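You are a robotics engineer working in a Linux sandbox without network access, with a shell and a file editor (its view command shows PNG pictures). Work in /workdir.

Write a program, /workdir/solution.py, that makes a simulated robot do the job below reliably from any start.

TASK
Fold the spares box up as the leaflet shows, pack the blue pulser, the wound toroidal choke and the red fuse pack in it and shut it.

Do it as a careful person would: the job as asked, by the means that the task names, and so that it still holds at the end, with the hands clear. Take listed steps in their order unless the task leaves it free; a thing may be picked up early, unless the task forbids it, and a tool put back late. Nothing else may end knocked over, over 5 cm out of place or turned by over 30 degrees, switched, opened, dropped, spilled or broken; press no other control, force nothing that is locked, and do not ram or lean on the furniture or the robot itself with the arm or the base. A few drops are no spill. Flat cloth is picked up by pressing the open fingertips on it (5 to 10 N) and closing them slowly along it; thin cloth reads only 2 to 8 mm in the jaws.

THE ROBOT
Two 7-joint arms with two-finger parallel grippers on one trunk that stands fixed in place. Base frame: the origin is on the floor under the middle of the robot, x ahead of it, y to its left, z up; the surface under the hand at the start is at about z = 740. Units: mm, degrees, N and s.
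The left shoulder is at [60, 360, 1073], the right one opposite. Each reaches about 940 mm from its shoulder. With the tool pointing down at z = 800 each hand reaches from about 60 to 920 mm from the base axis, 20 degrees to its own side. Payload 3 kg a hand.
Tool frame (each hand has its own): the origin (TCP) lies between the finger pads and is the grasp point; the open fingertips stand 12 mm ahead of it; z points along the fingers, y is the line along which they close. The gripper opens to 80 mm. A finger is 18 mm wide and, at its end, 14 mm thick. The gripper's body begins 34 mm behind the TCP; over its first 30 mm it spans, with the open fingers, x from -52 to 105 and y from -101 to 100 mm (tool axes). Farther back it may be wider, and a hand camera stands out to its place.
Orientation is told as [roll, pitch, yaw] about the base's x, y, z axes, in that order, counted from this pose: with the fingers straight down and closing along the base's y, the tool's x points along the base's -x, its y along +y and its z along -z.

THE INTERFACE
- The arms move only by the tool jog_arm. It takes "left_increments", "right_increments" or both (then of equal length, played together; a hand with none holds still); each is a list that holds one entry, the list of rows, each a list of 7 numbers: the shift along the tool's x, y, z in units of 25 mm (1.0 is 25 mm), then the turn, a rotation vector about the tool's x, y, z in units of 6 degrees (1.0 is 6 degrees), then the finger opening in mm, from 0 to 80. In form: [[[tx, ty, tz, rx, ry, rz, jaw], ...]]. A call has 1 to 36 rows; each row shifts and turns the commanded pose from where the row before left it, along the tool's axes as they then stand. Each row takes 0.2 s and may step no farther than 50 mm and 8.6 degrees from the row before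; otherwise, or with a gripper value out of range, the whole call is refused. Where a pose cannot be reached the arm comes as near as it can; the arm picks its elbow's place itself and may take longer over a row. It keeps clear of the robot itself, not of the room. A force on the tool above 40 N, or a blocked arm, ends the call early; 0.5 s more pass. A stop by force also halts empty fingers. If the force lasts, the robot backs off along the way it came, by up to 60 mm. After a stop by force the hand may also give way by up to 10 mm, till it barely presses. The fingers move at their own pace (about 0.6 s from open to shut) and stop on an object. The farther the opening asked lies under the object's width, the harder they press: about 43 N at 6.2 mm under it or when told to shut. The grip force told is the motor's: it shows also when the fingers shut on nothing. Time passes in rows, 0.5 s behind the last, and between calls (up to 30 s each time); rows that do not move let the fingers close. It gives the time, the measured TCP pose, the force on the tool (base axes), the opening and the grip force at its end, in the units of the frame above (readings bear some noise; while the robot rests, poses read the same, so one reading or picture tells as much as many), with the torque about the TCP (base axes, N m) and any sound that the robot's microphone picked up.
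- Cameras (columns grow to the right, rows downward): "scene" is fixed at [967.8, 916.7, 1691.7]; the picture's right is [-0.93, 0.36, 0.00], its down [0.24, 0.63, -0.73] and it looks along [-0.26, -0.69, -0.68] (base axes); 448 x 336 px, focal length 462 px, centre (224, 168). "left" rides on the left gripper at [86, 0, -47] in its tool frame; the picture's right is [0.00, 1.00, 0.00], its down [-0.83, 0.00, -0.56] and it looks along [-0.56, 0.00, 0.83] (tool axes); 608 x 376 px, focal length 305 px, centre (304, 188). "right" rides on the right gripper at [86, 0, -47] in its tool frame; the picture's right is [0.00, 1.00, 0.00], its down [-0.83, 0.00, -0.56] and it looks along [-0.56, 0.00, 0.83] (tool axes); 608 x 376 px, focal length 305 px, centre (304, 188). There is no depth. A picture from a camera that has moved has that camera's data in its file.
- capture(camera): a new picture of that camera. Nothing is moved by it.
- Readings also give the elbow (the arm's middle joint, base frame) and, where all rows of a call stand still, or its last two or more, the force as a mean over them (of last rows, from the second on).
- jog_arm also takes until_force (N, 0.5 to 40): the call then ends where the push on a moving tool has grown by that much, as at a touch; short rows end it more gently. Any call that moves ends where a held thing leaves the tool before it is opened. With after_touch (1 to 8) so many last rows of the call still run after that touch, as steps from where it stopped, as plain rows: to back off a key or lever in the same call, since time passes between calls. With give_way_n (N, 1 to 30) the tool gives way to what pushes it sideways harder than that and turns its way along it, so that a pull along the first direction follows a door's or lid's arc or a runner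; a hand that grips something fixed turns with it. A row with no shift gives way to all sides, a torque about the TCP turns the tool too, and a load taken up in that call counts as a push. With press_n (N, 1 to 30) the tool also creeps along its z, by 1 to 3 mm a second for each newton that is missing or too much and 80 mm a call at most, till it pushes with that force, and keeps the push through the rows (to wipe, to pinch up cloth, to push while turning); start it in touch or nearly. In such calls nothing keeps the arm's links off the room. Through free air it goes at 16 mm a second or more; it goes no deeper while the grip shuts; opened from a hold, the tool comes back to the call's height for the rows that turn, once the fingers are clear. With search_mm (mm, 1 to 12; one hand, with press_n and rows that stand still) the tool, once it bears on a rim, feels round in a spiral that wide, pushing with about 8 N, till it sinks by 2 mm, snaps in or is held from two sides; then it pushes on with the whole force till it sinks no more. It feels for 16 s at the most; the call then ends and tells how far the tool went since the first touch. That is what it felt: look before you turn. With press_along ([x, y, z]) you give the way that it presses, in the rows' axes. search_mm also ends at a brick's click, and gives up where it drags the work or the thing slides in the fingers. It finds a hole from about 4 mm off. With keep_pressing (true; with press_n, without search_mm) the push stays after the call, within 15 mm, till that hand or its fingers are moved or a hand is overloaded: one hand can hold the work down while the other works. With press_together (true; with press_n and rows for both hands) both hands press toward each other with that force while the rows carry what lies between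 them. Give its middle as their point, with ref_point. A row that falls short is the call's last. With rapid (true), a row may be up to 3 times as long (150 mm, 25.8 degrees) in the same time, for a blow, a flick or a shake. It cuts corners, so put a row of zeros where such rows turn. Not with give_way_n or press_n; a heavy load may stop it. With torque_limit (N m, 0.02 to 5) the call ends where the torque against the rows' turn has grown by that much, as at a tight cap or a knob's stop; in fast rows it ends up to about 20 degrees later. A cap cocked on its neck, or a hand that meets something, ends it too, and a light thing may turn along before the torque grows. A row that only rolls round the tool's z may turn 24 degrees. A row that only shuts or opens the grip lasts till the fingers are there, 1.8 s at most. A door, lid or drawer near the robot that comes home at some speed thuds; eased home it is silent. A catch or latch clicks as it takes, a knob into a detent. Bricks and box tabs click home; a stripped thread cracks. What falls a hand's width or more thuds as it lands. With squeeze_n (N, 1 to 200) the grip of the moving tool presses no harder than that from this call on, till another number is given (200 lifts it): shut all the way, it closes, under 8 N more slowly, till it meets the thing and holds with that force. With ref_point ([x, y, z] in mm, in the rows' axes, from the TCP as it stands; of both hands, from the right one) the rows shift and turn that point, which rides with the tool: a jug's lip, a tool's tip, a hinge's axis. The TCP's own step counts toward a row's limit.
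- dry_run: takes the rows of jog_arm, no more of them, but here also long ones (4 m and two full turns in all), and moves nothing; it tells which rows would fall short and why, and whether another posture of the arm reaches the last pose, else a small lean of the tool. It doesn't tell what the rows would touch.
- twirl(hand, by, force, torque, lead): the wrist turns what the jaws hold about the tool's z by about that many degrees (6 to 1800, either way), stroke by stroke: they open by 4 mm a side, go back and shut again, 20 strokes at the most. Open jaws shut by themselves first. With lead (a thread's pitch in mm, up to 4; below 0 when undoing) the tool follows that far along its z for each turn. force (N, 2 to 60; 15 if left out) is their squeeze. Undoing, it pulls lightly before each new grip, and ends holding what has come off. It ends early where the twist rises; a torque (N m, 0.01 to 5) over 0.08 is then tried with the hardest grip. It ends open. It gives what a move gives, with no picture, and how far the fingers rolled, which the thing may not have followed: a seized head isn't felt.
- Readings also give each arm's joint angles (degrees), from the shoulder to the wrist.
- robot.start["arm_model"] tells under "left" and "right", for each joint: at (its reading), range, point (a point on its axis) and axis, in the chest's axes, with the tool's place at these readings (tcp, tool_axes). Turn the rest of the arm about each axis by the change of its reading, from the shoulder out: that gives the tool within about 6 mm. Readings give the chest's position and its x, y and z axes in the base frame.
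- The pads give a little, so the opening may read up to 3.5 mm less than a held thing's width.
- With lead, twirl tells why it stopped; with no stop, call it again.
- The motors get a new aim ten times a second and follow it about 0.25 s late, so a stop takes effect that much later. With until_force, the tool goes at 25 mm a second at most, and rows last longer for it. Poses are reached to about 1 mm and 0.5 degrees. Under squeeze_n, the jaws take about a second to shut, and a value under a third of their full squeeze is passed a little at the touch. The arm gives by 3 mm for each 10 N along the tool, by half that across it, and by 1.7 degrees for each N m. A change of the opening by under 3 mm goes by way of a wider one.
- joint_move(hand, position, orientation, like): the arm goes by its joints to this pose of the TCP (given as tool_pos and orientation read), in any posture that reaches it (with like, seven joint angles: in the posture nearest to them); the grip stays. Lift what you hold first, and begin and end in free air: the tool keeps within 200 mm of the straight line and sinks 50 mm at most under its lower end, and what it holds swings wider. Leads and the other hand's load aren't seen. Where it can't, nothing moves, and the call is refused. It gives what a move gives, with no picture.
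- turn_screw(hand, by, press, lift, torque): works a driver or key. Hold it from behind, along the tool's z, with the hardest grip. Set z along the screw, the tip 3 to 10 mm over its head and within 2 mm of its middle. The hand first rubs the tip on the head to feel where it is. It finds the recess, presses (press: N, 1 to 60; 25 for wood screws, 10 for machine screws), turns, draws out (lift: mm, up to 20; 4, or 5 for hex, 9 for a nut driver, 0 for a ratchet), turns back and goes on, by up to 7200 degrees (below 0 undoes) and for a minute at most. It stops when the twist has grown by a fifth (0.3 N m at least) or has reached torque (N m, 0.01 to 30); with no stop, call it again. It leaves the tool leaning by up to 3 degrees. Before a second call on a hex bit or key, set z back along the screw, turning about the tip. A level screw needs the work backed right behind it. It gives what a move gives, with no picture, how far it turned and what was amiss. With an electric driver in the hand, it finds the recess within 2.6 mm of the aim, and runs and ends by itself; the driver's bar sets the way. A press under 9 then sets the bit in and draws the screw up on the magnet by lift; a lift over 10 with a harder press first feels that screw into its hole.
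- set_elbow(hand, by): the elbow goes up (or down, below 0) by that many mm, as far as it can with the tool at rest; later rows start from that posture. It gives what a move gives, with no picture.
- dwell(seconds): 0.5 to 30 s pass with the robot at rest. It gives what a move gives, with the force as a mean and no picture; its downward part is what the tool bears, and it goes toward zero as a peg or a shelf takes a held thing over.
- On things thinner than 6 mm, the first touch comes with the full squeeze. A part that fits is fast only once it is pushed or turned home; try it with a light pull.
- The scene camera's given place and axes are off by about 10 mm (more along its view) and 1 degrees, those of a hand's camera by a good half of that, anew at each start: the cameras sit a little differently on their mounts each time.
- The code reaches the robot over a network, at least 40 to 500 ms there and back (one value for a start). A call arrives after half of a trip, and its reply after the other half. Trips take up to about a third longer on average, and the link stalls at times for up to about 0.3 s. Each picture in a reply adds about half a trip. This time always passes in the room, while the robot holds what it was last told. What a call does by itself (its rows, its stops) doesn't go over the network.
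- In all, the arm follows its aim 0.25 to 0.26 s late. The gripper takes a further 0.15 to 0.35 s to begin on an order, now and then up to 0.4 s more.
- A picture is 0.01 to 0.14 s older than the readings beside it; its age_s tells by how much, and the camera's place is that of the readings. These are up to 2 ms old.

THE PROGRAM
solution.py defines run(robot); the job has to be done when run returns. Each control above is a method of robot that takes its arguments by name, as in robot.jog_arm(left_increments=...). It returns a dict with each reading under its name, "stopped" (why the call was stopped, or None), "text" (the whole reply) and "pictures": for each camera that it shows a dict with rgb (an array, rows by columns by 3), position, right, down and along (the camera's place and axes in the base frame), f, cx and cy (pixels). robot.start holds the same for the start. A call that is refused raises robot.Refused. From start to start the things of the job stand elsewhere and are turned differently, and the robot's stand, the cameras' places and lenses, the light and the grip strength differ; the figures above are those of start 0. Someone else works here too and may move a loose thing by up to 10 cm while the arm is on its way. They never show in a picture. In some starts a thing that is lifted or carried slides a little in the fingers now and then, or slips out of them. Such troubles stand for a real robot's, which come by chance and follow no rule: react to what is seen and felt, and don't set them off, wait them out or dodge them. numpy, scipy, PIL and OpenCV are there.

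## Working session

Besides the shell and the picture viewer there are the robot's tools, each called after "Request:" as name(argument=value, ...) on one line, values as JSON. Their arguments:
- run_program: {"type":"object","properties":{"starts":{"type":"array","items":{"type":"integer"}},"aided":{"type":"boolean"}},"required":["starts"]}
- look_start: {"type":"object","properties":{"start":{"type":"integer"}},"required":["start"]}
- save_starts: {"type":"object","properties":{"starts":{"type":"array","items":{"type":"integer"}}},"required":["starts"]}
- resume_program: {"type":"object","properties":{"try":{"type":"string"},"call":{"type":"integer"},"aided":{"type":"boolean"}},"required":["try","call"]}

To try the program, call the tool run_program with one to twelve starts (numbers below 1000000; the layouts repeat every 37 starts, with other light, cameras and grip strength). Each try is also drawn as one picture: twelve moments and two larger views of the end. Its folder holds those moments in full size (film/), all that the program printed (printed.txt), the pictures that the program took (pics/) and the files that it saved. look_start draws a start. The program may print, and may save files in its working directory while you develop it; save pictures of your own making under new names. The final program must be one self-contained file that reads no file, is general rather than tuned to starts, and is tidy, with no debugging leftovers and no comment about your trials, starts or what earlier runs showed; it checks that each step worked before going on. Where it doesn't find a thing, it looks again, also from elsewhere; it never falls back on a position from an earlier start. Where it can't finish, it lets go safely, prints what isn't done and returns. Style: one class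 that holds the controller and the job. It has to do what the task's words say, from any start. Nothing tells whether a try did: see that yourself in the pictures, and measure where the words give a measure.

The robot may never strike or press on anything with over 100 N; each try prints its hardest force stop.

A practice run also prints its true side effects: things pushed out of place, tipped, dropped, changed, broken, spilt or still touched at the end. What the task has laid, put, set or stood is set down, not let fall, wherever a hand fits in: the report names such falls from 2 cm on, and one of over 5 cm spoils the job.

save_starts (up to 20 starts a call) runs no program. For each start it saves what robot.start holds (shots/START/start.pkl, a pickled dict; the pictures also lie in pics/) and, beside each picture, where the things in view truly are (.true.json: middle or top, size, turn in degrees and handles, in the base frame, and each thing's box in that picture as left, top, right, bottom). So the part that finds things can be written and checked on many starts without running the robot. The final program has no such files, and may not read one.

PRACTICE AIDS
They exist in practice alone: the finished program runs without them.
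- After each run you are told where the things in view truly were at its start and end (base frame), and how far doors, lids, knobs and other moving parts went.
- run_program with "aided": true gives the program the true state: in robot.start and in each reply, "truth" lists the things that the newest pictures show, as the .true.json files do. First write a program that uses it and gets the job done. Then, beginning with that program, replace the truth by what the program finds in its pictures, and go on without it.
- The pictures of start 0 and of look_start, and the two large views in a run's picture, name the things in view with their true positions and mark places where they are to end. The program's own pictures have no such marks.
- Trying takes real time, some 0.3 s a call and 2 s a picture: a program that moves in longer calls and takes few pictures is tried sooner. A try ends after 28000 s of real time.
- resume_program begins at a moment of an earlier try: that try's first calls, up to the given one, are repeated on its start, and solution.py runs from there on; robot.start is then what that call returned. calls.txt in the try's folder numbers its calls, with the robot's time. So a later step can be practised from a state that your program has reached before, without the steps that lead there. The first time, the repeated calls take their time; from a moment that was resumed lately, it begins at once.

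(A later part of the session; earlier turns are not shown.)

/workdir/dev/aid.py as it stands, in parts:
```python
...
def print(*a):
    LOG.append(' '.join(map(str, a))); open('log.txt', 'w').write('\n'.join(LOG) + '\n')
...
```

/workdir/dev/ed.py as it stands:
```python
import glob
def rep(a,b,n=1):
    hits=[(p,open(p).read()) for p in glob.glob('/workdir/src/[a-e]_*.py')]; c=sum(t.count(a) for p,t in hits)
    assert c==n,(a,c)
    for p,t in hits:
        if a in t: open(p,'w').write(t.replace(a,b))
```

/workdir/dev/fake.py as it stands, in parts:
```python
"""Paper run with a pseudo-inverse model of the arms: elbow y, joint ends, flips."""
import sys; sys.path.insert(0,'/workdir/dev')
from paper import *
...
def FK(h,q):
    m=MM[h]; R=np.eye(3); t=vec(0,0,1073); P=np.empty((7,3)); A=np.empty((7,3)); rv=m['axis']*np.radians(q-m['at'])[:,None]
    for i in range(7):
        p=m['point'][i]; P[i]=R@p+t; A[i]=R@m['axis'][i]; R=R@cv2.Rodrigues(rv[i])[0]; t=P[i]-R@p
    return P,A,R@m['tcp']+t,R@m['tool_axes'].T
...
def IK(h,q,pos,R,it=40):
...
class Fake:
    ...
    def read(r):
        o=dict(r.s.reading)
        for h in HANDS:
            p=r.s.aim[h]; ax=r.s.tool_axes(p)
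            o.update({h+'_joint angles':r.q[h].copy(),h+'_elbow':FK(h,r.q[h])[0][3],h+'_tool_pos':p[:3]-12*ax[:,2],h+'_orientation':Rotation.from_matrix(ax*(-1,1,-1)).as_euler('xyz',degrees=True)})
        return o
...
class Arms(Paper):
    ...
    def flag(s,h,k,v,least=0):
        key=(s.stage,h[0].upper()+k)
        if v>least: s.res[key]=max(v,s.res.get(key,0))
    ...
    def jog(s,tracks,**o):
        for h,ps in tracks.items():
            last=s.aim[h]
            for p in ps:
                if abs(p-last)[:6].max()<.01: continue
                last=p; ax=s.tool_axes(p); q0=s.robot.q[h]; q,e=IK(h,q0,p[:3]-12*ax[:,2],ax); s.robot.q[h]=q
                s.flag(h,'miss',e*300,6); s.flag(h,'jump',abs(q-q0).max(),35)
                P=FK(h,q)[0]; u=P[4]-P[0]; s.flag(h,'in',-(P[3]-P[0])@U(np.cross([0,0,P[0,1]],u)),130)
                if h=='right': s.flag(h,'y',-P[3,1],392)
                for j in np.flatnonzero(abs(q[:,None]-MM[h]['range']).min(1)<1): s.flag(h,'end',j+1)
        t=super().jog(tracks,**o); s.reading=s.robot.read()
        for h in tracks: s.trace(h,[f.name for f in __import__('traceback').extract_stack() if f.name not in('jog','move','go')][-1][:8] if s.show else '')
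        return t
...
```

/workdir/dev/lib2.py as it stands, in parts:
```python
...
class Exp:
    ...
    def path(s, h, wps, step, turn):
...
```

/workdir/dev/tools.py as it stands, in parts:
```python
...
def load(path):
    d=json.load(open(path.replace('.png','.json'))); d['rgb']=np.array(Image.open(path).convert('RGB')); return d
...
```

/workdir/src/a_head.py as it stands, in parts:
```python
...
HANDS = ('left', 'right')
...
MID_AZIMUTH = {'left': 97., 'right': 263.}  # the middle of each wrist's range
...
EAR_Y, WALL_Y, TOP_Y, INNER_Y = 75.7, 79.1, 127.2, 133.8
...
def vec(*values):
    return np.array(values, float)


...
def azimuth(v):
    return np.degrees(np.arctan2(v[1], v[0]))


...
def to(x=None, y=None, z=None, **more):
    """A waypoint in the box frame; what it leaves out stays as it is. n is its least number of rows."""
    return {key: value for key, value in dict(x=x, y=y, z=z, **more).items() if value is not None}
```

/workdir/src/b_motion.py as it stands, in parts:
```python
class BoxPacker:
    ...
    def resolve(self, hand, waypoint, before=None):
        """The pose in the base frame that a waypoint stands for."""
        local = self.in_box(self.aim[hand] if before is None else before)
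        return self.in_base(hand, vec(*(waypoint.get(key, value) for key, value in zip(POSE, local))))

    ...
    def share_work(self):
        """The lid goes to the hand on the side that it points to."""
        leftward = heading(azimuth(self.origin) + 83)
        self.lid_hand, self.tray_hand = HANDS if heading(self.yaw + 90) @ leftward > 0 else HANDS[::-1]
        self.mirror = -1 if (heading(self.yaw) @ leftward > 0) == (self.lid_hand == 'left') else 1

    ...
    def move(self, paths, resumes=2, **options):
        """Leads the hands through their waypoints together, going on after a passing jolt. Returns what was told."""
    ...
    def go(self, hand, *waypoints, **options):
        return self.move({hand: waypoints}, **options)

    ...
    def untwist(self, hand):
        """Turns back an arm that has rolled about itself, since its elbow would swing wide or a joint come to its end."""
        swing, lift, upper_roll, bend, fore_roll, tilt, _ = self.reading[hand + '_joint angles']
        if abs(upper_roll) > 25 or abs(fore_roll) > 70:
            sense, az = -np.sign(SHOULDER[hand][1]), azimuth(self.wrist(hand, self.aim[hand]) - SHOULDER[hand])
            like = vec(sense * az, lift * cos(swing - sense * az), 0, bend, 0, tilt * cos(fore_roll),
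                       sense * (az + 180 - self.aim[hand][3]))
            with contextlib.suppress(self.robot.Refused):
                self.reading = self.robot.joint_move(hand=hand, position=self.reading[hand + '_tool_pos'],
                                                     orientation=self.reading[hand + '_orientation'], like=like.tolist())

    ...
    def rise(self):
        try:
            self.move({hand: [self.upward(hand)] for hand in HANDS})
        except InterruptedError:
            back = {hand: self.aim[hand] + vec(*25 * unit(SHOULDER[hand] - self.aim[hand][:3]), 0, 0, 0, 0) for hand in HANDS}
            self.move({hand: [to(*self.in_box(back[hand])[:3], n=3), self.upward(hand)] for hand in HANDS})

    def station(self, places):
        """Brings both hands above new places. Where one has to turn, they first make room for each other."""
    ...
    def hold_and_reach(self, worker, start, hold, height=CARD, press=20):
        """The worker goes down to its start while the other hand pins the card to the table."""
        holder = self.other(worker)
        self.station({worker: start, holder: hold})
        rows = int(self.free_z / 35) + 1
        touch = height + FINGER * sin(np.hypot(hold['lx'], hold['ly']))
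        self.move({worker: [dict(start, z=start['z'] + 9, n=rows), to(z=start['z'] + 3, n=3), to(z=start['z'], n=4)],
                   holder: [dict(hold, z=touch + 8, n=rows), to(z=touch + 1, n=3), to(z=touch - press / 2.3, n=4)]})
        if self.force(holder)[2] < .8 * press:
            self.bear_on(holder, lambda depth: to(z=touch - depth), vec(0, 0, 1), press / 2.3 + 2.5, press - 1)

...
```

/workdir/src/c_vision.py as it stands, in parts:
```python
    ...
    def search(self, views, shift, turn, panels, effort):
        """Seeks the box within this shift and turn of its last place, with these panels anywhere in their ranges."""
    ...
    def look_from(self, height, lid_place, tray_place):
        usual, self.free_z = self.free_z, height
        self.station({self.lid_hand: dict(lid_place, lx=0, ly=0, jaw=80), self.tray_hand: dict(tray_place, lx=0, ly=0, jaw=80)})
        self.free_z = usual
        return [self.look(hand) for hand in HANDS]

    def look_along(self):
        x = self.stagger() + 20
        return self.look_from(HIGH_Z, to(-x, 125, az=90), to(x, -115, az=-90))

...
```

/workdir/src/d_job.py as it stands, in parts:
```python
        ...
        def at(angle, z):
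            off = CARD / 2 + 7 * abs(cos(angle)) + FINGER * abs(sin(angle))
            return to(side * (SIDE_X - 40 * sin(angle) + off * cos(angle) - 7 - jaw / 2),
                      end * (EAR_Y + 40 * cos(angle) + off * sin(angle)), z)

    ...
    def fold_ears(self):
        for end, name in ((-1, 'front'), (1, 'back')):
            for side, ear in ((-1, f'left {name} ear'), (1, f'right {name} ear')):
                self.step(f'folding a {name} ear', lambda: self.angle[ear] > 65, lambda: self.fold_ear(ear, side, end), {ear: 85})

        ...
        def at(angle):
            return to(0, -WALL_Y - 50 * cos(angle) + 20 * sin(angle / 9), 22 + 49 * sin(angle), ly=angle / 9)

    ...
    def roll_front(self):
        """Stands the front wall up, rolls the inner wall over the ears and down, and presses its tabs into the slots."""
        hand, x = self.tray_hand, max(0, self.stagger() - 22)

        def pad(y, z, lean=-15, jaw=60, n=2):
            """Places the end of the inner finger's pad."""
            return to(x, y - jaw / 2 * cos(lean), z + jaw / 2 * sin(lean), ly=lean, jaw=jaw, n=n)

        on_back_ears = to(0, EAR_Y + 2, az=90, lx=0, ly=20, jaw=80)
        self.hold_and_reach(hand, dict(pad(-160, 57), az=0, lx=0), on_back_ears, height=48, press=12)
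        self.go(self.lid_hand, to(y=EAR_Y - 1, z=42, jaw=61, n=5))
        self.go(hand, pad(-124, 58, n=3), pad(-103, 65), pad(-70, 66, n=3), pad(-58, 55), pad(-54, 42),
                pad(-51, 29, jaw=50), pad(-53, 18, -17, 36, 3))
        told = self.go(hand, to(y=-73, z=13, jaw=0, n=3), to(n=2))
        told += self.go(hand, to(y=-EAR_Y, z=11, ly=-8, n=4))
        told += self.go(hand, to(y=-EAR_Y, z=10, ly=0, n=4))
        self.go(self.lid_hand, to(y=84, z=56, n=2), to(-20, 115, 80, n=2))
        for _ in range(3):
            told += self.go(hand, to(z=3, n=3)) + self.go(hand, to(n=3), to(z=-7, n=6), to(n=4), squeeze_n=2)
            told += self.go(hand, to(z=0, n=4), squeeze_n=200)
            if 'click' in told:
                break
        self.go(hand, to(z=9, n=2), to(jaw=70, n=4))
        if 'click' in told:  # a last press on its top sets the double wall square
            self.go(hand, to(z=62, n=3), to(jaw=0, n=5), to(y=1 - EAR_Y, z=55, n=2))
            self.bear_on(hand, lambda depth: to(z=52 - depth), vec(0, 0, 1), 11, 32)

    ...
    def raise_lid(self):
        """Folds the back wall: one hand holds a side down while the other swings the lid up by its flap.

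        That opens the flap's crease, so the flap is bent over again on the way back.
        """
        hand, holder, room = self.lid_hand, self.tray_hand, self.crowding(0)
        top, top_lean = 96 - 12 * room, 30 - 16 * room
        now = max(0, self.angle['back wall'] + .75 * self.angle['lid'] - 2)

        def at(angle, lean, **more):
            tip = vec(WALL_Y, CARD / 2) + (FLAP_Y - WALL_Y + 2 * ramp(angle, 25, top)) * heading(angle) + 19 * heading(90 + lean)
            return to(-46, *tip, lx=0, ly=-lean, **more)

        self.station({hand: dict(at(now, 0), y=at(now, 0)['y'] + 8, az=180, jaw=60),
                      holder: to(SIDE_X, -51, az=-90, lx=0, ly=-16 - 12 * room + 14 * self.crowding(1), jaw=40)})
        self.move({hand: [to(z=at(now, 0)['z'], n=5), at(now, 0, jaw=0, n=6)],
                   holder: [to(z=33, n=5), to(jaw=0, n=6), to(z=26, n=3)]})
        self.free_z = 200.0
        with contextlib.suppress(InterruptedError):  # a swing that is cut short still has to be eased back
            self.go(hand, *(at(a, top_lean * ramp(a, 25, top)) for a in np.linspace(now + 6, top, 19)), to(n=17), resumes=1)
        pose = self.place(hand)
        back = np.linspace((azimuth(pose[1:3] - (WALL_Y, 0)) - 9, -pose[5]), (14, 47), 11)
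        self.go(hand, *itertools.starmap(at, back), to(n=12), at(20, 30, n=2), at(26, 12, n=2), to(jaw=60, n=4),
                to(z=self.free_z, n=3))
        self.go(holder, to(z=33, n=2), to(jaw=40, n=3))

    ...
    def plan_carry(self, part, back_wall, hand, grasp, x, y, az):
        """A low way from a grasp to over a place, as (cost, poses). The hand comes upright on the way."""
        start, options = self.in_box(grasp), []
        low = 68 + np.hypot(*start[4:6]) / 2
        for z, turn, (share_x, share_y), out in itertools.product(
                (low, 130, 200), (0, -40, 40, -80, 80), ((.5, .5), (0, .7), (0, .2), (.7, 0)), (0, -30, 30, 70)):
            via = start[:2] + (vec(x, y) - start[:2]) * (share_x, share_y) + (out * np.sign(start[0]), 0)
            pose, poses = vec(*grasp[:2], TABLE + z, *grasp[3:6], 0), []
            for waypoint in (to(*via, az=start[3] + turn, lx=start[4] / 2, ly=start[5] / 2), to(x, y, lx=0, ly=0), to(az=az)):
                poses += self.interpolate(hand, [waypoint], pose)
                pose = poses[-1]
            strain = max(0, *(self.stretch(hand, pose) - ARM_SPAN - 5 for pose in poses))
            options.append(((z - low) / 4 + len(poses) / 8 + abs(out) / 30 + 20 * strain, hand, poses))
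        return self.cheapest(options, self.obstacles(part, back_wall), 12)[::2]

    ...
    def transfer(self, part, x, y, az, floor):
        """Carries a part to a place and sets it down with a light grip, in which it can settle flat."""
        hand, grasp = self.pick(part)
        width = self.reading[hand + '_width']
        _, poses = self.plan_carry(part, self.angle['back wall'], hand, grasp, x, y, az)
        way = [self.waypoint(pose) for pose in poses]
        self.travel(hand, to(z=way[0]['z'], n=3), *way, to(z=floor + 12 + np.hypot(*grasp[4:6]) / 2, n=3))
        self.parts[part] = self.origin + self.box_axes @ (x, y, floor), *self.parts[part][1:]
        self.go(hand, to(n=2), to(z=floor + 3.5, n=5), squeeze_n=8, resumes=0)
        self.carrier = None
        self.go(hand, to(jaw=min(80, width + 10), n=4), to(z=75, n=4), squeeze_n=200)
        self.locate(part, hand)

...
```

```bash
cd /workdir && cat > /tmp/rf.py <<'P'
import sys,glob,pickle,re,numpy as np
for d in sorted(glob.glob('/workdir/runs/'+sys.argv[1]+'*')):
    L={int(l.split()[0][1:]):l for l in open(d+'/log.txt') if l[0]=='#' and ' roll_front' in l}
    if not L: continue
    R={}
    for r in map(pickle.loads,pickle.load(open(d+'/records.pkl','rb'))): R[r['n']]=r
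    n0=min(L); o=[]
    for n in [n0]+list(range(n0+1,n0+5))+[n0+6,n0+7]:
        t=R[n]['true'] if n in R else None; m=re.search(r'B\[.*?\] F\[(.*?)\] w(\d+)',L.get(n,''))
        if t: o.append(f"{t['front wall']:.0f}/{t['wall top']:.0f}/{t['inner wall']:.0f}"+(f" z{m.group(1).split()[2]}w{m.group(2)}" if m else ''))
    print(d.split('start')[1].ljust(2),' | '.join(o))
P
python3 /tmp/rf.py '09[25]'; dev/G 095_start51 172 186 190; dev/E 095_start51 left 174 184
```

```text
1  41/0/46 | 88/9/131 z3w36 | 91/38/130 z0w18 | 91/58/122 z0w10 | 90/60/120 z-1w9 | 90/60/119 z10w9 | 90/81/98 z26w11
10 41/1/47 | 88/10/133 z2w37 | 91/41/130 z-2w16 | 90/59/120 z0w10 | 90/60/119 z1w9 | 90/61/119 z10w9 | 90/81/99 z28w11
17 41/1/47 | 87/8/130 z2w37 | 91/37/130 z0w18 | 91/54/124 z0w11 | 91/59/121 z0w9 | 90/59/120 z14w9 | 90/69/109 z30w11
2  42/1/46 | 87/8/130 z4w36 | 91/39/130 z0w17 | 91/56/123 z0w10 | 90/60/120 z0w9 | 90/60/120 z17w9 | 90/70/109 z31w11
20 40/1/49 | 89/9/132 z3w37 | 91/41/128 z0w17 | 90/59/120 z0w10 | 90/60/119 z0w9 | 90/61/119 z10w9 | 90/84/96 z26w12
24 41/1/47 | 89/9/136 z2w37 | 91/34/132 z0w18 | 91/46/127 z0w13 | 91/56/123 z0w9 | 91/58/121 z13w9 | 90/69/108 z25w12
4  39/1/50 | 79/5/119 z1w37 | 89/9/134 z2w36 | 89/8/134 z2w36 | 91/38/131 z-1w17 | 91/59/121 z0w9 | 91/59/120
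5  41/0/46 | 88/8/132 z2w36 | 91/40/130 z0w17 | 91/57/122 z0w10 | 90/59/120 z0w9 | 90/60/120 z18w9 | 90/88/93 z33w12
8  42/0/45 | 88/9/132 z4w36 | 91/32/132 z1w19 | 91/46/127 z0w13 | 91/56/123 z0w9 | 91/59/121 z14w9 | 90/69/107 z30w12
9  42/1/46 | 88/9/133 z4w36 | 91/34/131 z0w18 | 91/47/126 z0w13 | 91/58/121 z-1w9 | 91/59/120 z14w9 | 90/69/108 z29w12
37 40/0/48 | 90/9/132 z2w36 | 91/44/127 z-1w16 | 90/59/120 z0w10 | 90/60/119 z0w9 | 90/60/119 z13w8 | 90/81/98 z27w12
4  40/1/49 | 88/9/131 z6w37 | 91/34/131 z-3w18 | 91/48/126 z1w12 | 91/57/122 z0w9 | 91/58/121 z19w9 | 90/89/92 z34w12
49 40/1/48 | 88/8/131 z4w36 | 91/42/129 z0w16 | 90/59/121 z0w10 | 90/60/120 z0w9 | 90/60/119 z12w9 | 90/81/98 z25w11
51 42/0/44 | 86/7/129 z8w39 | 89/2/139 z1w33 | 91/43/129 z-3w15 | 91/52/125 z0w14 | 91/58/121 z14w9 | 90/71/108 z31w10
53 38/1/50 | 82/4/124 z24w40 | 84/4/127 z20w38 | 90/5/143 z7w28 | 91/20/137 z1w22 | 91/32/133 z18w20 | 90/25/134 z1w23
55 42/1/46 | 88/9/131 z3w36 | 91/32/132 z2w19 | 91/46/127 z0w13 | 91/57/122 z1w9 | 91/59/121 z13w9 | 90/69/108 z26w12
58 40/0/47 | 88/8/131 z2w37 | 91/33/132 z0w18 | 91/53/124 z0w12 | 91/58/121 z0w9 | 90/59/120 z10w9 | 90/69/109 z31w11
60 40/1/50 | 90/9/138 z2w36 | 91/44/128 z0w15 | 90/58/121 z-1w10 | 90/60/120 z0w9 | 90/60/120 z16w8 | 90/86/95 z29w12
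63 40/0/47 | 89/9/134 z2w37 | 91/40/130 z-1w17 | 90/59/121 z0w10 | 90/60/120 z0w9 | 90/60/119 z14w9 | 90/88/92 z30w12
65 42/0/45 | 88/8/131 z4w36 | 91/36/131 z0w18 | 91/58/122 z0w10 | 90/60/120 z0w9 | 90/60/120 z16w9 | 90/85/96 z33w12
67 40/0/47 | 88/10/133 z2w36 | 91/43/129 z-1w15 | 91/58/121 z0w10 | 90/60/120 z0w9 | 90/60/120 z15w9 | 90/84/96 z29w11
70 40/1/48 | 87/8/130 z7w37 | 91/34/132 z-5w18 | 91/56/123 z0w10 | 90/59/121 z-1w10 | 90/60/120 z18w9 | 89/88/92 z32w10
#172 station t464 A[-45.8 283.5 131.6] F[-1 0 0] w60 B[81.6 -50.4 130.2] F[0 0 -1] w40 | box=[0 1]1t0
#173 raise_lid t468 A[-46.2 275.5 21.3] F[-1 3 2] w3 B[82.9 -53.2 33.] F[3 -12 23] w2 | box=[2 1]1t0 FL=90
#174 raise_lid t476 A[-45. 49. 214.] F[0 5 -3] w3 | box=[-2 6]3t14 LID=88 FL=4
#175 raise_lid t484 A[-44.7 248.7 199.5] F[-1 -1 0] w60 | box=[0 9]1t7 LS=88 LID=42 FL=64
#176 raise_lid t486 B[82.7 -50.4 32.9] F[1 0 0] w40 | box=[1 9]1t3 LID=38
#177 rise t488 B[81.9 -48.1 199.9] F[1 1 0] w40 | 
#180 fit // q0.74 err[-1. -0.2 -0.4] BW0/-15 LID27/38
#180 part choke True [-2.3 -1.7 3.] least0.86
#180 part pack True [-0.9 -0.4 -0.3] least0.86
#181 travel t495 A[-45. 240.5 199.] F[0 0 0] w60 | box=[0 1]0t3 LB=73 BW=-15
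#182 set_elbow left [12. 30. 15. 98. -22. 46. -33.]
#183 travel t498 A[-176.1 171.2 199.6] F[0 0 0] w60 |
#184 travel t499 A[-306.1 98.5 201.3] F[1 -1 0] w60 |
#185 travel t501 A[-370.7 65.1 266.1] F[0 0 0] w60 | 
#186 travel t502 A[-454.2 102.5 301.9] F[0 0 0] w60 | 
174 raise_lid [ 28   7  13 131 -49  37   8] [514  23 954 109 -28 -10] e [ 155  288 1377] out 8 L 446
175 raise_lid [  1  32  27  97 -30  48 -29] [703  86 939 108 -11  -4] e [ 289  317 1302] out 50 L 588
183 travel [  1  10  18 128 -12  38 -45] [596 188 940 108  -7  -2] e [ 189  332 1372] out 14 L 461
184 travel [ -3 -10  13 150   2  37 -64] [485 288 941 108  -3  -1] e [  82  342 1398] out -13 L 345
```

```bash
cd /workdir && cat > /tmp/ear.py <<'P'
import sys,glob,pickle,re,numpy as np
for d in sorted(glob.glob('/workdir/runs/'+sys.argv[1]+'*')):
    N={}
    for l in open(d+'/log.txt'):
        if l[0]=='#': N.setdefault(l.split()[1],[]).append(int(l.split()[0][1:]))
    if 'raise_lid' not in N or 'curl_front' not in N: continue
    R={r['n']:r for r in map(pickle.loads,pickle.load(open(d+'/records.pkl','rb')))}
    def f(n): t=R[max(k for k in R if k<=n)]['true']; return f"{t['left back ear']:.0f}/{t['right back ear']:.0f}"
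    a=N['roll_front']; b=N['raise_lid'][0]; t=R[b+1]
    print(d.split('/')[-1][1:].replace('start','').ljust(5),f(N['fold_ear'][-1]+1),f(N['curl_front'][0]),'|',f(a[0]-2),f(a[0]),f(a[0]+1),f(a[0]+4),f(a[0]+5),f(a[-1]+1),'|',f(b-1),f(b),'t',round(t['T']['spares box']['tilt']),'lid',round(t['true']['lid']),'est',*(round(R[b]['state']['angle'][k+' back ear']) for k in('left','right')))
P
python3 /tmp/ear.py '09[125]'; dev/G 095_start51 88 104 190 | grep -A9 -m1 -B1 roll_front
```

```text
91_1  85/86 85/86 | 85/86 86/87 81/82 87/89 85/86 85/86 | 85/86 85/86 t 2 lid 38 est 84 86
91_17 86/85 86/84 | 86/84 88/86 84/82 85/83 84/83 84/83 | 84/83 84/83 t 0 lid 13 est 84 83
91_19 84/86 84/86 | 84/86 87/89 78/79 89/90 84/86 84/85 | 84/85 84/85 t 0 lid 13 est 83 85
91_20 86/84 86/84 | 86/83 87/84 82/79 87/84 86/84 86/84 | 86/83 86/83 t 0 lid 8 est 87 83
91_35 84/85 84/85 | 84/85 89/90 83/83 92/92 84/85 84/85 | 84/85 84/85 t 0 lid 9 est 83 84
91_36 85/85 85/85 | 85/85 87/86 84/84 88/87 85/85 85/85 | 84/85 84/85 t 0 lid 11 est 85 83
91_44 85/86 85/85 | 85/85 86/84 79/77 88/86 86/86 85/85 | 85/85 85/85 t 0 lid 9 est 84 84
92_1  85/85 85/85 | 85/85 84/84 77/76 86/85 85/85 85/85 | 85/85 85/85 t 0 lid 11 est 84 84
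92_10 85/86 85/86 | 85/86 85/87 80/81 86/88 85/86 84/86 | 84/85 84/85 t 0 lid 8 est 83 85
92_17 86/85 86/84 | 86/84 88/84 81/77 89/85 86/85 86/84 | 86/84 86/84 t 0 lid 9 est 85 84
92_2  85/85 85/85 | 85/85 86/86 78/78 88/86 85/85 85/85 | 85/85 85/85 t 0 lid 8 est 82 85
92_20 86/84 86/84 | 86/84 88/85 80/78 89/85 86/84 86/84 | 86/84 86/84 t 0 lid 12 est 88 83
92_24 85/87 85/87 | 85/87 87/87 84/84 85/86 85/87 85/86 | 85/86 85/86 t 1 lid 8 est 90 89
92_4  85/86 85/86 | 85/86 86/89 83/86 82/84 82/84 85/86 | 84/86 84/85 t 1 lid 15 est 84 86
92_5  84/86 84/86 | 84/86 84/87 77/80 85/91 84/86 84/86 | 84/86 84/86 t 1 lid 7 est 84 86
92_8  85/84 85/84 | 85/84 84/85 80/81 84/86 84/84 84/84 | 84/83 84/83 t 0 lid 10 est 85 83
92_9  85/86 84/86 | 84/86 87/89 82/83 89/91 85/86 84/86 | 84/86 84/86 t 1 lid 9 est 84 85
95_37 86/85 86/85 | 86/85 87/86 81/80 87/86 86/85 86/85 | 85/85 85/85 t 1 lid 8 est 85 86
95_4  85/82 85/82 | 85/82 88/85 82/78 92/87 85/82 85/82 | 84/82 84/82 t 1 lid 7 est 84 81
95_49 85/87 85/86 | 85/86 86/87 78/79 90/90 85/87 85/86 | 85/86 85/86 t 0 lid 8 est 88 84
95_51 84/85 84/85 | 84/85 85/86 80/80 90/84 67/84 68/84 | 68/84 68/84 t 14 lid 88 est 67 83
95_55 86/86 86/86 | 86/86 86/86 78/78 85/85 86/86 86/86 | 85/86 85/86 t 1 lid 8 est 86 86
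95_58 86/84 86/84 | 86/84 87/85 81/80 89/87 86/84 86/84 | 85/84 85/83 t 1 lid 10 est 85 83
95_60 85/85 85/85 | 85/85 88/89 86/87 86/87 85/85 85/85 | 85/85 85/85 t 1 lid 8 est 84 85
95_63 85/85 85/85 | 85/84 86/85 79/79 85/84 85/85 85/84 | 85/84 85/84 t 0 lid 8 est 84 84
95_65 86/85 86/85 | 86/85 85/86 79/79 87/87 86/85 86/85 | 86/85 86/85 t 1 lid 7 est 85 85
95_67 86/85 85/85 | 85/85 86/84 77/76 83/83 84/84 84/84 | 84/84 84/84 t 0 lid 11 est 81 84
#88 roll_front t246 A[1.1 76.8 46.5] F[0 2 8] w60 | LS=89 RS=91 RF=87 LB=85 RB=86
#89 roll_front t252 B[9.6 -67.7 13.6] F[0 1 8] w39 | box=[-1 -4]-0t0 LF=89 RF=90 LB=80 RB=80 FW=86 WT=7 IW=129
#90 roll_front t253 B[9.4 -71.7 12.6] F[-1 4 1] w33 | box=[-1 -7]-0t0 LB=78 RB=77 FW=89 WT=2 IW=139
#91 roll_front t256 B[22.6 -71.8 11.5] F[-2 0 -3] w15 | box=[11 0]2t0 LS=91 LB=89 RB=85 FW=91 WT=43 IW=129
#92 roll_front t257 B[24.9 -71.6 11.7] F[0 0 0] w14 | box=[12 1]2t0 WT=52 IW=125
#93 roll_front t259 A[-19.3 116.8 80.1] F[0 1 0] w61 | box=[5 -2]1t14 LB=67 WT=58 IW=121
#94 roll_front t260 B[15. -74. 10.7] F[1 -5 14] w9 | box=[5 -1]1t14
#95 roll_front t264 B[14. -70. 7.2] F[2 -8 31] w10 | box=[4 3]1t13 WT=71 IW=108 BW=-2
#96 roll_front t265 B[14. -70.1 7.1] F[-2 2 14] w9 | box=[4 2]1t14 LID=-2
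#97 roll_front t266 B[14. -71.7 7.] F[0 2 7] w9 | box=[5 1]-0t14
```

```bash
cd /workdir && dev/E 095_start51 right 84 104; dev/E 095_start70 right 88 100;  dev/E 092_start4 right 85 110 | grep -B2 roll | head -9; OMP_NUM_THREADS=1 python3 dev/fake.py 14 r FWlo | head -8; dev/G 095_start53 96 97 400;  grep -n "meet\|reach" runs/092_start4/log.txt runs/095_start5[13]/log.txt | cut -c1-330 | head -5
```

```text
84 part [-22   9  62 147 -15  30 -56] [392 -56 869 289   0   0] e [ 166 -324 1380] out 41 L 365
85 station [ -7 -14  63 168  24   7 -76] [327 -90 870 289 -14  -5] e [  31 -282 1389] out -68 L 248
87 hold_and_ [-92 -17 136 165 -23 -11 -39] [329 -91 790 289 -14  -5] e [ 122 -214 1359] out -67 L 265
89 roll_fron [-123  -30  160  144  -25   -9  -43] [443 -51 754 290 -16  -6] e [ 207 -188 1309] out -54 L 378
90 roll_fron [-128  -28  165  144  -26   -6  -44] [439 -52 753 289 -14  -5] e [ 214 -200 1313] out -40 L 380
91 roll_fron [-132  -28  166  144  -27   -4  -45] [443 -65 752 289 -13  -4] e [ 220 -209 1315] out -35 L 380
93 roll_fron [-128  -28  164  144  -27   -5  -44] [437 -59 751 289 -14  -4] e [ 212 -200 1314] out -42 L 377
95 roll_fron [-130  -29  166  143  -27   -6  -44] [442 -56 747 290 -13  -5] e [ 221 -201 1309] out -39 L 384
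97 roll_fron [-129  -29  165  143  -26   -6  -44] [440 -57 747 289 -13  -5] e [ 218 -200 1310] out -41 L 382
100 roll_fron [-129  -28  165  144  -27   -5  -44] [439 -58 752 289 -13  -4] e [ 215 -204 1314] out -39 L 380
101 roll_fron [-128  -19  165  148  -25    0  -46] [427 -63 794 289 -13  -4] e [ 187 -234 1346] out -27 L 355
102 bear_on [-127  -21  163  148  -25   -2  -46] [431 -61 788 289 -14  -4] e [ 190 -225 1341] out -32 L 358
89 hold_and_ [-70 -14 135 172   1 -14 -48] [245 -79 789 294 -14  -6] e [  69 -212 1364] out -63 L 222
91 roll_fron [-104  -28  154  153  -12  -14  -47] [354 -32 754 294 -16  -7] e [ 147 -163 1319] out -68 L 328
92 roll_fron [-106  -27  156  153  -14  -12  -46] [350 -34 751 294 -14  -6] e [ 151 -167 1320] out -63 L 328
93 roll_fron [ -94  -45  132  126 -112  -31   53] [348 -35 750 294  -6  -3] e [ 141 -104 1259] out -144 L 467
95 roll_fron [ -94  -44  133  127 -112  -30   52] [349 -34 750 294  -7  -3] e [ 140 -107 1263] out -141 L 463
97 roll_fron [ -96  -44  133  127 -110  -30   50] [351 -32 745 294  -7  -4] e [ 145 -105 1259] out -142 L 465
99 roll_fron [ -94  -44  132  127 -110  -30   51] [349 -34 749 294  -7  -3] e [ 140 -105 1261] out -144 L 462
100 roll_fron [ -91  -38  129  127 -124  -31   64] [344 -36 796 294  -7  -3] e [ 128 -127 1292] out -129 L 464
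85 station [ 64  -2 -16 157 -39  19  -5] [331 -40 868 270 -15   0] e [ 111 -306 1391] out 2 L 311
86 hold_and_ [ 69  15 -23 152 -55   6  11] [328 -39 790 270 -15   0] e [ 146 -225 1358] out -33 L 335
88 roll_fron [ 60  26 -22 140 -46   2  -4] [447 -37 775 270 -18   0] e [ 193 -196 1323] out -51 L 402
89 roll_fron [ 58  30 -21 138 -45   1  -5] [448 -39 755 270 -17   0] e [ 205 -188 1310] out -53 L 409
91 roll_fron [ 54  29 -18 138 -43   2  -7] [443 -39 751 270 -15   0] e [ 210 -192 1310] out -45 L 408
92 roll_fron [ 33  28   4 137 -31  11 -23] [439 -39 750 270  -7   0] e [ 242 -234 1313] out 9 L 415
93 roll_fron [ 23  29  14 134 -22  19 -34] [441 -38 750 270   0   0] e [ 259 -255 1309] out 35 L 428
96 roll_fron [ 22  30  14 134 -22  18 -34] [444 -38 745 270   0   0] e [ 264 -254 1305] out 36 L 430
  FWlo station [ 43  -8   0 167 -38  10 -30] [316 -86 870 289 -14  -5] -336
  FWlo hold_and [ 36  13   0 153 -97   4  23] [316 -86 789 289 -14  -5] -272
  FWlo roll_fro [ 38  29  -6 135 -86   1  10] [429 -47 753 289 -16  -6] -230
  FWlo roll_fro [ 38  28  -7 135 -88   1  12] [426 -48 753 289 -16  -6] -230
  FWlo roll_fro [ 20  28  13 139 -53  10 -25] [424 -49 751 289  -8  -3] -267
  FWlo roll_fro [  9  30  25 137 -39  20 -40] [424 -49 750 289   0   0] -290
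  FWlo roll_fro [ 10  31  24 136 -40  19 -39] [424 -49 743 289   0   0] -287
  FWlo roll_fro [ 11  33  23 136 -42  18 -38] [424 -49 733 289   0   0] -283
#96 roll_front t253 B[-0.2 -70.1 20.8] F[2 -1 24] w40 | box=[0 -7]1t0 LF=89 LB=78 RB=77 FW=82 WT=4 IW=124
#97 roll_front t255 B[-0.3 -69.7 19.1] F[-1 11 20] w38 | RF=90 FW=84 IW=127
runs/092_start4/log.txt:9:#9 hold_and_reach t31 A[-126.8    0.3    8.7] F[0 1 0] w30 B[30.7  0.   4.2] F[ 2 -4 17] w80 | box=[0 0]0t0 er=2
runs/092_start4/log.txt:22:#23 hold_and_reach t58 B[126.4  -0.2   7.7] F[0 0 0] w30 A[-33.8   1.5   4.5] F[-4 -8 23] w80 | 
runs/092_start4/log.txt:34:#34 hold_and_reach t90 A[-138.     0.7    7. ] F[-1 -1  0] w30 B[47.5  1.1  3. ] F[ 3 -1 17] w80 | 
runs/092_start4/log.txt:40:#41 hold_and_reach t114 B[ -85.9 -107.4   12.7] F[1 0 0] w53 A[-35.  117.1   5.5] F[-5 -6 21] w70 | 
runs/092_start4/log.txt:48:#48 hold_and_reach t134 B[  86.9 -105.6   12.7] F[0 0 0] w50 A[-34.3 115.    5.5] F[-4 -8 22] w70 | box=[0 0]-1t0
```

```bash
cd /workdir && export OMP_NUM_THREADS=1; cat > /tmp/e.py <<'P'
import sys; sys.path.insert(0,'/workdir/dev')
from ed import *
rep("pad(-51, 29, jaw=50), pad(-53, 18, -17, 36, 3))","pad(-52, 29, jaw=52), pad(-54, 18, -16, 43, 3))")
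rep("self.angle[ear] > 65","self.angle[ear] > 73")
t=open('/workdir/dev/fake.py').read()
t=t.replace("s.flag(h,'miss',e*300,6);","'all' in (s.show or ()) and s.stage in s.show and h[0]==s.show[0] and print('    ',q.round().astype(int),p[:6].round().astype(int),round(e*300)); s.flag(h,'miss',e*300,6);")
open('/workdir/dev/fake.py','w').write(t)
P
python3 /tmp/e.py; python3 dev/fake.py 4 l BWfo all | tail -46 | awk 'NR%2==0||/BW/'; python3 dev/fake.py 20 r BWfo
```

```text
     [ 40  49 -13  91  15  41 -70] [665  32 760  90   0   0] 0
  BWfo raise_li [ 40  49 -13  91  15  41 -70] [665  32 760  90   0   0] 187
     [ 40  47 -13  93  15  42 -70] [664  32 781  90   0   0] 0
     [ 41  42 -14  95  14  44 -69] [658  32 815  90   0   0] 0
     [ 43  37 -15  99  13  45 -68] [645  32 846  90   0   0] 0
     [ 47  31 -18 107  10  40 -65] [626  32 876  90  -5   0] 0
     [ 52  24 -20 115   6  35 -61] [603  32 902  90  -9   0] 0
     [ 57  17 -24 122  -1  31 -54] [575  32 923  90 -13   0] 0
     [ 63  11 -28 130 -11  27 -44] [544  32 940  90 -17   0] 0
     [ 69   5 -32 136 -26  24 -30] [510  32 951  90 -22   0] 0
     [ 72  -1 -33 141 -42  24 -14] [475  32 956  90 -26   0] 0
     [ 72  -5 -31 146 -57  26   1] [439  32 955  90 -30   0] 0
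  BWfo raise_li [ 72  -5 -31 146 -57  26   1] [439  32 955  90 -30   0] 332
     [ 72  -2 -32 143 -55  24  -2] [463  32 956  90 -30   0] 0
     [ 70   6 -34 137 -58  19  -1] [513  32 947  90 -33   0] 0
     [ 68  15 -37 131 -63  12   4] [559  32 926  90 -37   0] 0
     [ 68  27 -41 123 -71   5  15] [598  32 893  90 -40   0] 0
     [ 73  42 -50 114 -83  -4  36] [628  32 850  90 -44   0] 0
     [  67   49  -43  103 -112    0   68] [645  32 802  90 -47   0] 0
     [  75   69  -67   90 -106  -33   79] [644  32 817  90 -36   0] 0
     [  54   54  -31   75 -164  -33  119] [643  32 832  90 -24   0] 44
     [  42   48  -19   81 -164  -33  110] [641  32 846  90 -12   0] 67
     [  46   41  -23   85 -164  -33  109] [641  32 909  90 -12   0] 60
  BWfo raise_li [  47   38  -24   87 -164  -33  109] [641  32 940  90 -12   0] 197
  BWfo rise [  47   38  -24   87 -164  -33  109] [641  32 940  90 -12   0] 197
4 -90 [390 -14] 8 0 LBE:Rend7 RBE:Rend7 BWfo:Lin170,Lend7,Lmiss68 packb:Ljm122 packr:Rend7 shut:Rend1,Rin235,Rjm181
  BWfo jm [ 116   -4  -85  152   -9   28 -209] [ 416 -134  870  428    0    0] -339
  BWfo station [ 164  -47 -141   89  -33   56  -35] [ 735 -179  870  248    0    0] -385
  BWfo station [ 164  -47 -141   89  -33   56  -35] [ 735 -179  870  248    0    0] -385
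  BWfo jm [ 15  39   0  91   0  51 -53] [ 735 -179  870  248    0    0] -292
  BWfo raise_li [ 15  49   0  90   0  41 -53] [ 728 -176  760  248    0    0] -282
  BWfo raise_li [ 42   1  -8 138 -49  33   7] [518 -91 955 248 -28  11] -310
  BWfo raise_li [  2  26  17 105 -22  43 -35] [ 706 -167  940  248  -11    4] -327
  BWfo rise [  2  26  17 105 -22  43 -35] [ 706 -167  940  248  -11    4] -327
20 -112 [490 -30] 7 0 fetcb:Rend7,Rjump35 BWfo:Rend1,Rjm495
```

```bash
cd /workdir && export OMP_NUM_THREADS=1; cat > /tmp/sw.py <<'P'
import sys; sys.path.insert(0,'/workdir/dev')
from fake import *
what=sys.argv[1]; s=Arms(4); q0=dict(s.robot.q); a0={h:s.aim[h].copy() for h in HANDS}
for yaw in range(-110,-39,7):
    row=[]
    for x in range(380,500,16):
        s.origin=vec(x,0,740); s.yaw=yaw; s.share_work(); s.robot.q=dict(q0); s.aim={h:a0[h].copy() for h in HANDS}; s.reading=s.robot.read(); s.free_z=130.; s.track=[]
        s.look_along(); s.res={}; s.stage='x'; s.angle['back wall']=24*('shut' in what)
        if 'shut' in what: s.free_z=200.
        eval(what); s.rise(); r={k[1]:v for k,v in s.res.items()}
        flip=''.join(h[0].upper() for h in HANDS if abs(s.robot.q[h][4])>120)
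        row.append((flip+(f"m{max(r.get('Lmiss',0),r.get('Rmiss',0)):.0f}" if 'Lmiss' in r or 'Rmiss' in r else '')+(f"y{r['Ry']:.0f}" if 'Ry' in r else '')+('i' if max(r.get('Lin',0),r.get('Rin',0))>200 else '') or '.').ljust(7))
    print(yaw,*row)
P
python3 /tmp/sw.py 's.raise_lid()' > /tmp/o1 &
sleep 2; cat > /tmp/e.py <<'P'
import sys; sys.path.insert(0,'/workdir/dev')
from ed import *
rep('''        back = np.linspace((azimuth(pose[1:3] - (WALL_Y, 0)) - 9, -pose[5]), (14, 47), 11)
        self.go(hand, *itertools.starmap(at, back), to(n=12), at(20, 30, n=2), at(26, 12, n=2), to(jaw=60, n=4),
                to(z=self.free_z, n=3))
''','''        back = [at(*stage) for stage in np.linspace((azimuth(pose[1:3] - (WALL_Y, 0)) - 9, -pose[5]), (14, 47), 17)]
        self.go(hand, *back, to(n=11), *back[:-6:-1], at(34, 36, n=3), at(30, 12, n=6), to(jaw=60, n=4), to(z=self.free_z, n=3))
''')
rep('''        width = self.reading[hand + '_width']
        _, poses = self.plan_carry''','''        width = self.reading[hand + '_width']
        _, poses = self.plan_carry''')
rep('''        low = 68 + np.hypot(*start[4:6]) / 2
''','''        low = 68 + np.hypot(*start[4:6]) / 2
        if abs(self.resolve(hand, to(az=az))[3] - MID_AZIMUTH[hand]) > 150:
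            az += 180
''')
P
python3 /tmp/e.py; python3 /tmp/sw.py 's.raise_lid()' > /tmp/o2; wait; cat /tmp/o1; echo; cat /tmp/o2
```

```text
-110 .       .       .       .       .       .       .       .      
-103 .       .       .       .       .       .       .       .      
-96 .       .       .       .       .       .       .       .      
-89 .       .       .       .       .       .       .       .      
-82 .       .       .       .       .       .       .       .      
-75 .       .       .       .       .       .       .       .      
-68 .       .       .       .       .       .       .       .      
-61 .       .       .       .       .       .       .       .      
-54 .       .       .       .       .       .       .       .      
-47 .       .       .       .       .       .       .       .      
-40 .       .       .       .       .       .       .       .      

-110 .       .       .       .       .       .       .       .      
-103 .       .       .       .       .       .       .       .      
-96 .       .       .       .       .       .       .       .      
-89 .       .       .       .       .       .       .       .      
-82 .       .       .       .       .       .       .       .      
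-75 .       .       .       .       .       .       .       .      
-68 .       .       .       .       .       .       .       .      
-61 .       .       .       .       .       .       .       .      
-54 .       .       .       .       .       .       .       .      
-47 .       .       .       .       .       .       .       .      
-40 .       .       .       .       .       .       .       .      
```

```bash
cd /workdir && export OMP_NUM_THREADS=1; cat > dev/sw.py <<'P'
import sys; sys.path.insert(0,'/workdir/dev')
from fake import *
what=sys.argv[1]; s=Arms(4); q0=dict(s.robot.q); a0={h:s.aim[h].copy() for h in HANDS}; g=np.random.default_rng(1); out=[]; N=int(sys.argv[2]); lo,hi=map(int,sys.argv[3].split(','))
for i in range(N):
    x,y,yaw=g.uniform((lo,-60,-112),(hi,50,-55)).round()
    s.origin=vec(x,y,740); s.yaw=yaw; s.share_work(); s.robot.q=dict(q0); s.aim={h:a0[h].copy() for h in HANDS}; s.reading=s.robot.read(); s.free_z=130.; s.track=[]
    s.look_from(130.,to(-50,125,az=90),to(50,-60,az=-90))
    for h in HANDS: _,_,t,R=FK(h,s.robot.q[h]); d=g.uniform(-20,20); s.robot.q[h]=IK(h,s.robot.q[h]+vec(-d,0,d,0,0,0,0),t,R)[0]
    s.reading=s.robot.read(); s.res={}; s.stage='x'; s.angle['back wall']=24*('shut' in what)
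    if 'shut' in what: s.free_z=200.
    eval(what); s.rise(); r={k[1]:v for k,v in s.res.items()}
    flip=''.join(h[0].upper() for h in HANDS if abs(s.robot.q[h][4])>120)
    o=flip+''.join(f"{h.lower()}m{r[h+'miss']:.0f}" for h in 'LR' if h+'miss' in r)+(f"y{r['Ry']:.0f}" if r.get('Ry',0)>408 else '')+''.join(f"j{r[h+'jm']:.0f}" for h in 'LR' if r.get(h+'jm',0)>100)
    if o: out.append(f'({yaw:.0f},{x:.0f},{y:.0f}){o}')
print(what,len(out),'of',N,*sorted(out)[:22])
P
python3 dev/sw.py 's.raise_lid()' 150 370,500 > /tmp/o1 & sleep 3; cp src/d_job.py /tmp/d_new.py; python3 - <<'P'
import sys; sys.path.insert(0,'/workdir/dev')
from ed import *
rep("(14, 47), 17)","(14, 47), 11)"); rep("*back[:-6:-1], at(34, 36, n=3), at(30, 12, n=6)","at(20, 30, n=2), at(26, 12, n=2)")
P
python3 dev/sw.py 's.raise_lid()' 150 370,500 > /tmp/o2 & sleep 3; cp /tmp/d_new.py src/d_job.py; wait; cat /tmp/o1 /tmp/o2
python3 dev/sw.py 's.shut_lid()' 150 390,520 & python3 dev/sw.py 's.roll_front()' 150 400,540; wait
python3 dev/sw.py 's.fold_ear("left back ear",-1,1)' 150 400,540 & python3 dev/sw.py 's.fold_ear("right front ear",1,-1)' 150 400,540; wait
```

```text
s.raise_lid() 3 of 150 (-103,471,-58)lm11 (-78,453,34)Llm70 (-94,494,-51)lm6
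s.raise_lid() 3 of 150 (-103,471,-58)lm11 (-78,453,34)Llm72 (-94,494,-51)lm6
s.roll_front() 15 of 150 (-103,422,45)Llm14 (-57,409,-50)rm15 (-57,460,-47)Rrm21y460 (-58,439,12)rm21 (-58,443,-16)Rrm21y412 (-59,451,1)rm22 (-60,478,-13)rm18 (-62,405,-55)Rrm23 (-63,476,-19)rm15 (-65,517,-54)y409 (-66,438,3)y411 (-68,433,-56)Rrm15y436 (-75,438,-59)Rrm16y465 (-76,472,-47)y413 (-77,481,-52)y413
s.shut_lid() 57 of 150 (-100,438,-48)lm47 (-100,473,-21)rm8 (-100,487,-11)rm20 (-101,463,36)rm13 (-101,467,30)rm13 (-101,470,-56)lm69 (-101,479,27)rm21 (-102,445,-57)lm56 (-102,508,23)rm36 (-103,491,-58)lm87 (-104,511,36)rm36 (-105,497,22)rm21 (-106,508,39)rm30 (-69,513,-22)lm14 (-71,512,39)lm9 (-75,489,-20)lm15 (-75,513,46)lm20 (-76,495,-30)lm103 (-77,466,-52)lm13 (-77,517,-41)lm90 (-79,513,11)lm35 (-81,458,-7)lm7
s.fold_ear("left back ear",-1,1) 10 of 150 (-57,409,-50)R (-60,513,27)rm9 (-62,405,-55)R (-76,439,-36)y418 (-79,419,1)y465 (-81,430,-25)y480 (-82,452,-47)y451 (-84,471,-58)y432 (-87,493,-42)y418 (-88,485,-56)y462
s.fold_ear("right front ear",1,-1) 1 of 150 (-86,427,-1)y413
```

```bash
cd /workdir && export OMP_NUM_THREADS=1; cat > /tmp/e.py <<'P'
import sys; sys.path.insert(0,'/workdir/dev')
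from ed import *
rep("abs(fore_roll) > 70","abs(fore_roll) > 35")
rep('''        self.station({worker: start, holder: hold})
        rows = int(self.free_z / 35) + 1
''','''        self.station({worker: start, holder: hold})
        self.move({worker: [dict(start, z=70)], holder: [dict(hold, z=70)]})
        for hand in HANDS:
            self.untwist(hand)
''')
rep("z=start['z'] + 9, n=rows)","z=start['z'] + 9, n=2)"); rep("z=touch + 8, n=rows)","z=touch + 8, n=2)")
rep("dict(pad(-160, 57), az=0, lx=0)","dict(pad(-155, 57, jaw=20), az=0, lx=0)")
P
python3 /tmp/e.py; python3 dev/sw.py 's.fold_ear("left back ear",-1,1)' 150 400,540 & python3 dev/sw.py 's.roll_front()' 150 400,540; wait; python3 dev/fake.py 16 r FWlo LBE
```

```text
s.fold_ear("left back ear",-1,1) 3 of 150 (-103,422,45)j123 (-62,405,-55)Rj108 (-75,438,-59)j112
s.roll_front() 6 of 150 (-103,422,45)Llm14 (-103,423,41)Llm14 (-56,430,-45)j105 (-57,409,-50)Rrm27y502j131 (-62,405,-55)y542j154 (-75,438,-59)Rrm16
  LBE station [ 40  -1 -12 161 -41   4  48] [ 406 -120  870  201  -17   -6] -326
  LBE jm [ 26  -1   2 161 -39   3  46] [ 406 -120  870  201  -17   -6] -324
  LBE hold_and [ 30  13  -7 149 -93  -1  96] [ 406 -120  810  201  -17   -6] -292
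  LBE jm [ 63  13 -25 162  -2 -11  19] [ 406 -120  810  201  -17   -6] -247
  LBE hold_and [ 53  30 -16 156  -5 -23  24] [ 406 -120  737  201  -17   -6] -193
  LBE rise [ 142    6 -101  163   11    1    9] [ 406 -120  870  201  -17   -6] -285
  FWlo station [ 33  -7   2 167 -30   7 -46] [ 354 -116  870  291  -14   -5] -335
  FWlo hold_and [ 25   9   2 156 -85   2   1] [ 354 -116  810  291  -14   -5] -301
  FWlo jm [ 81  10 -40 167  -5  -8 -63] [ 354 -116  810  291  -14   -5] -252
  FWlo hold_and [ 73  14 -32 166  -9 -12 -60] [ 354 -116  794  291  -14   -5] -235
  FWlo roll_fro [ 52  28 -16 149 -14 -11 -59] [438 -84 752 291 -15  -6] -203
  FWlo roll_fro [ 51  28 -16 149 -14 -11 -59] [440 -84 753 291 -15  -6] -204
  FWlo roll_fro [ 37  25  -3 145 -16   1 -61] [437 -85 751 291  -7  -3] -236
  FWlo roll_fro [ 28  26   6 141 -11  14 -66] [437 -85 750 291   0   0] -254
  FWlo roll_fro [ 28  27   6 141 -12  13 -66] [437 -85 743 291   0   0] -251
  FWlo roll_fro [ 29  29   5 140 -12  12 -66] [437 -85 733 291   0   0] -247
  FWlo roll_fro [ 28  27   6 140 -12  13 -66] [437 -85 740 291   0   0] -250
  FWlo roll_fro [ 28  26   6 141 -12  14 -66] [437 -85 749 291   0   0] -254
  FWlo roll_fro [ 25  18  10 143  -9  20 -69] [438 -84 795 291   0   0] -273
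  FWlo bear_on [ 26  20   9 142 -10  18 -68] [438 -84 781 291   0   0] -268
  FWlo rise [ 22   6  13 144  -3  30 -73] [438 -84 870 291   0   0] -299
16 -69 [458 -76] 11 0 LBE:Rjm33,Rjump62 RBE:Rjm33,Rjump62 FWlo:Rjm25 BWfo:Lin144
```

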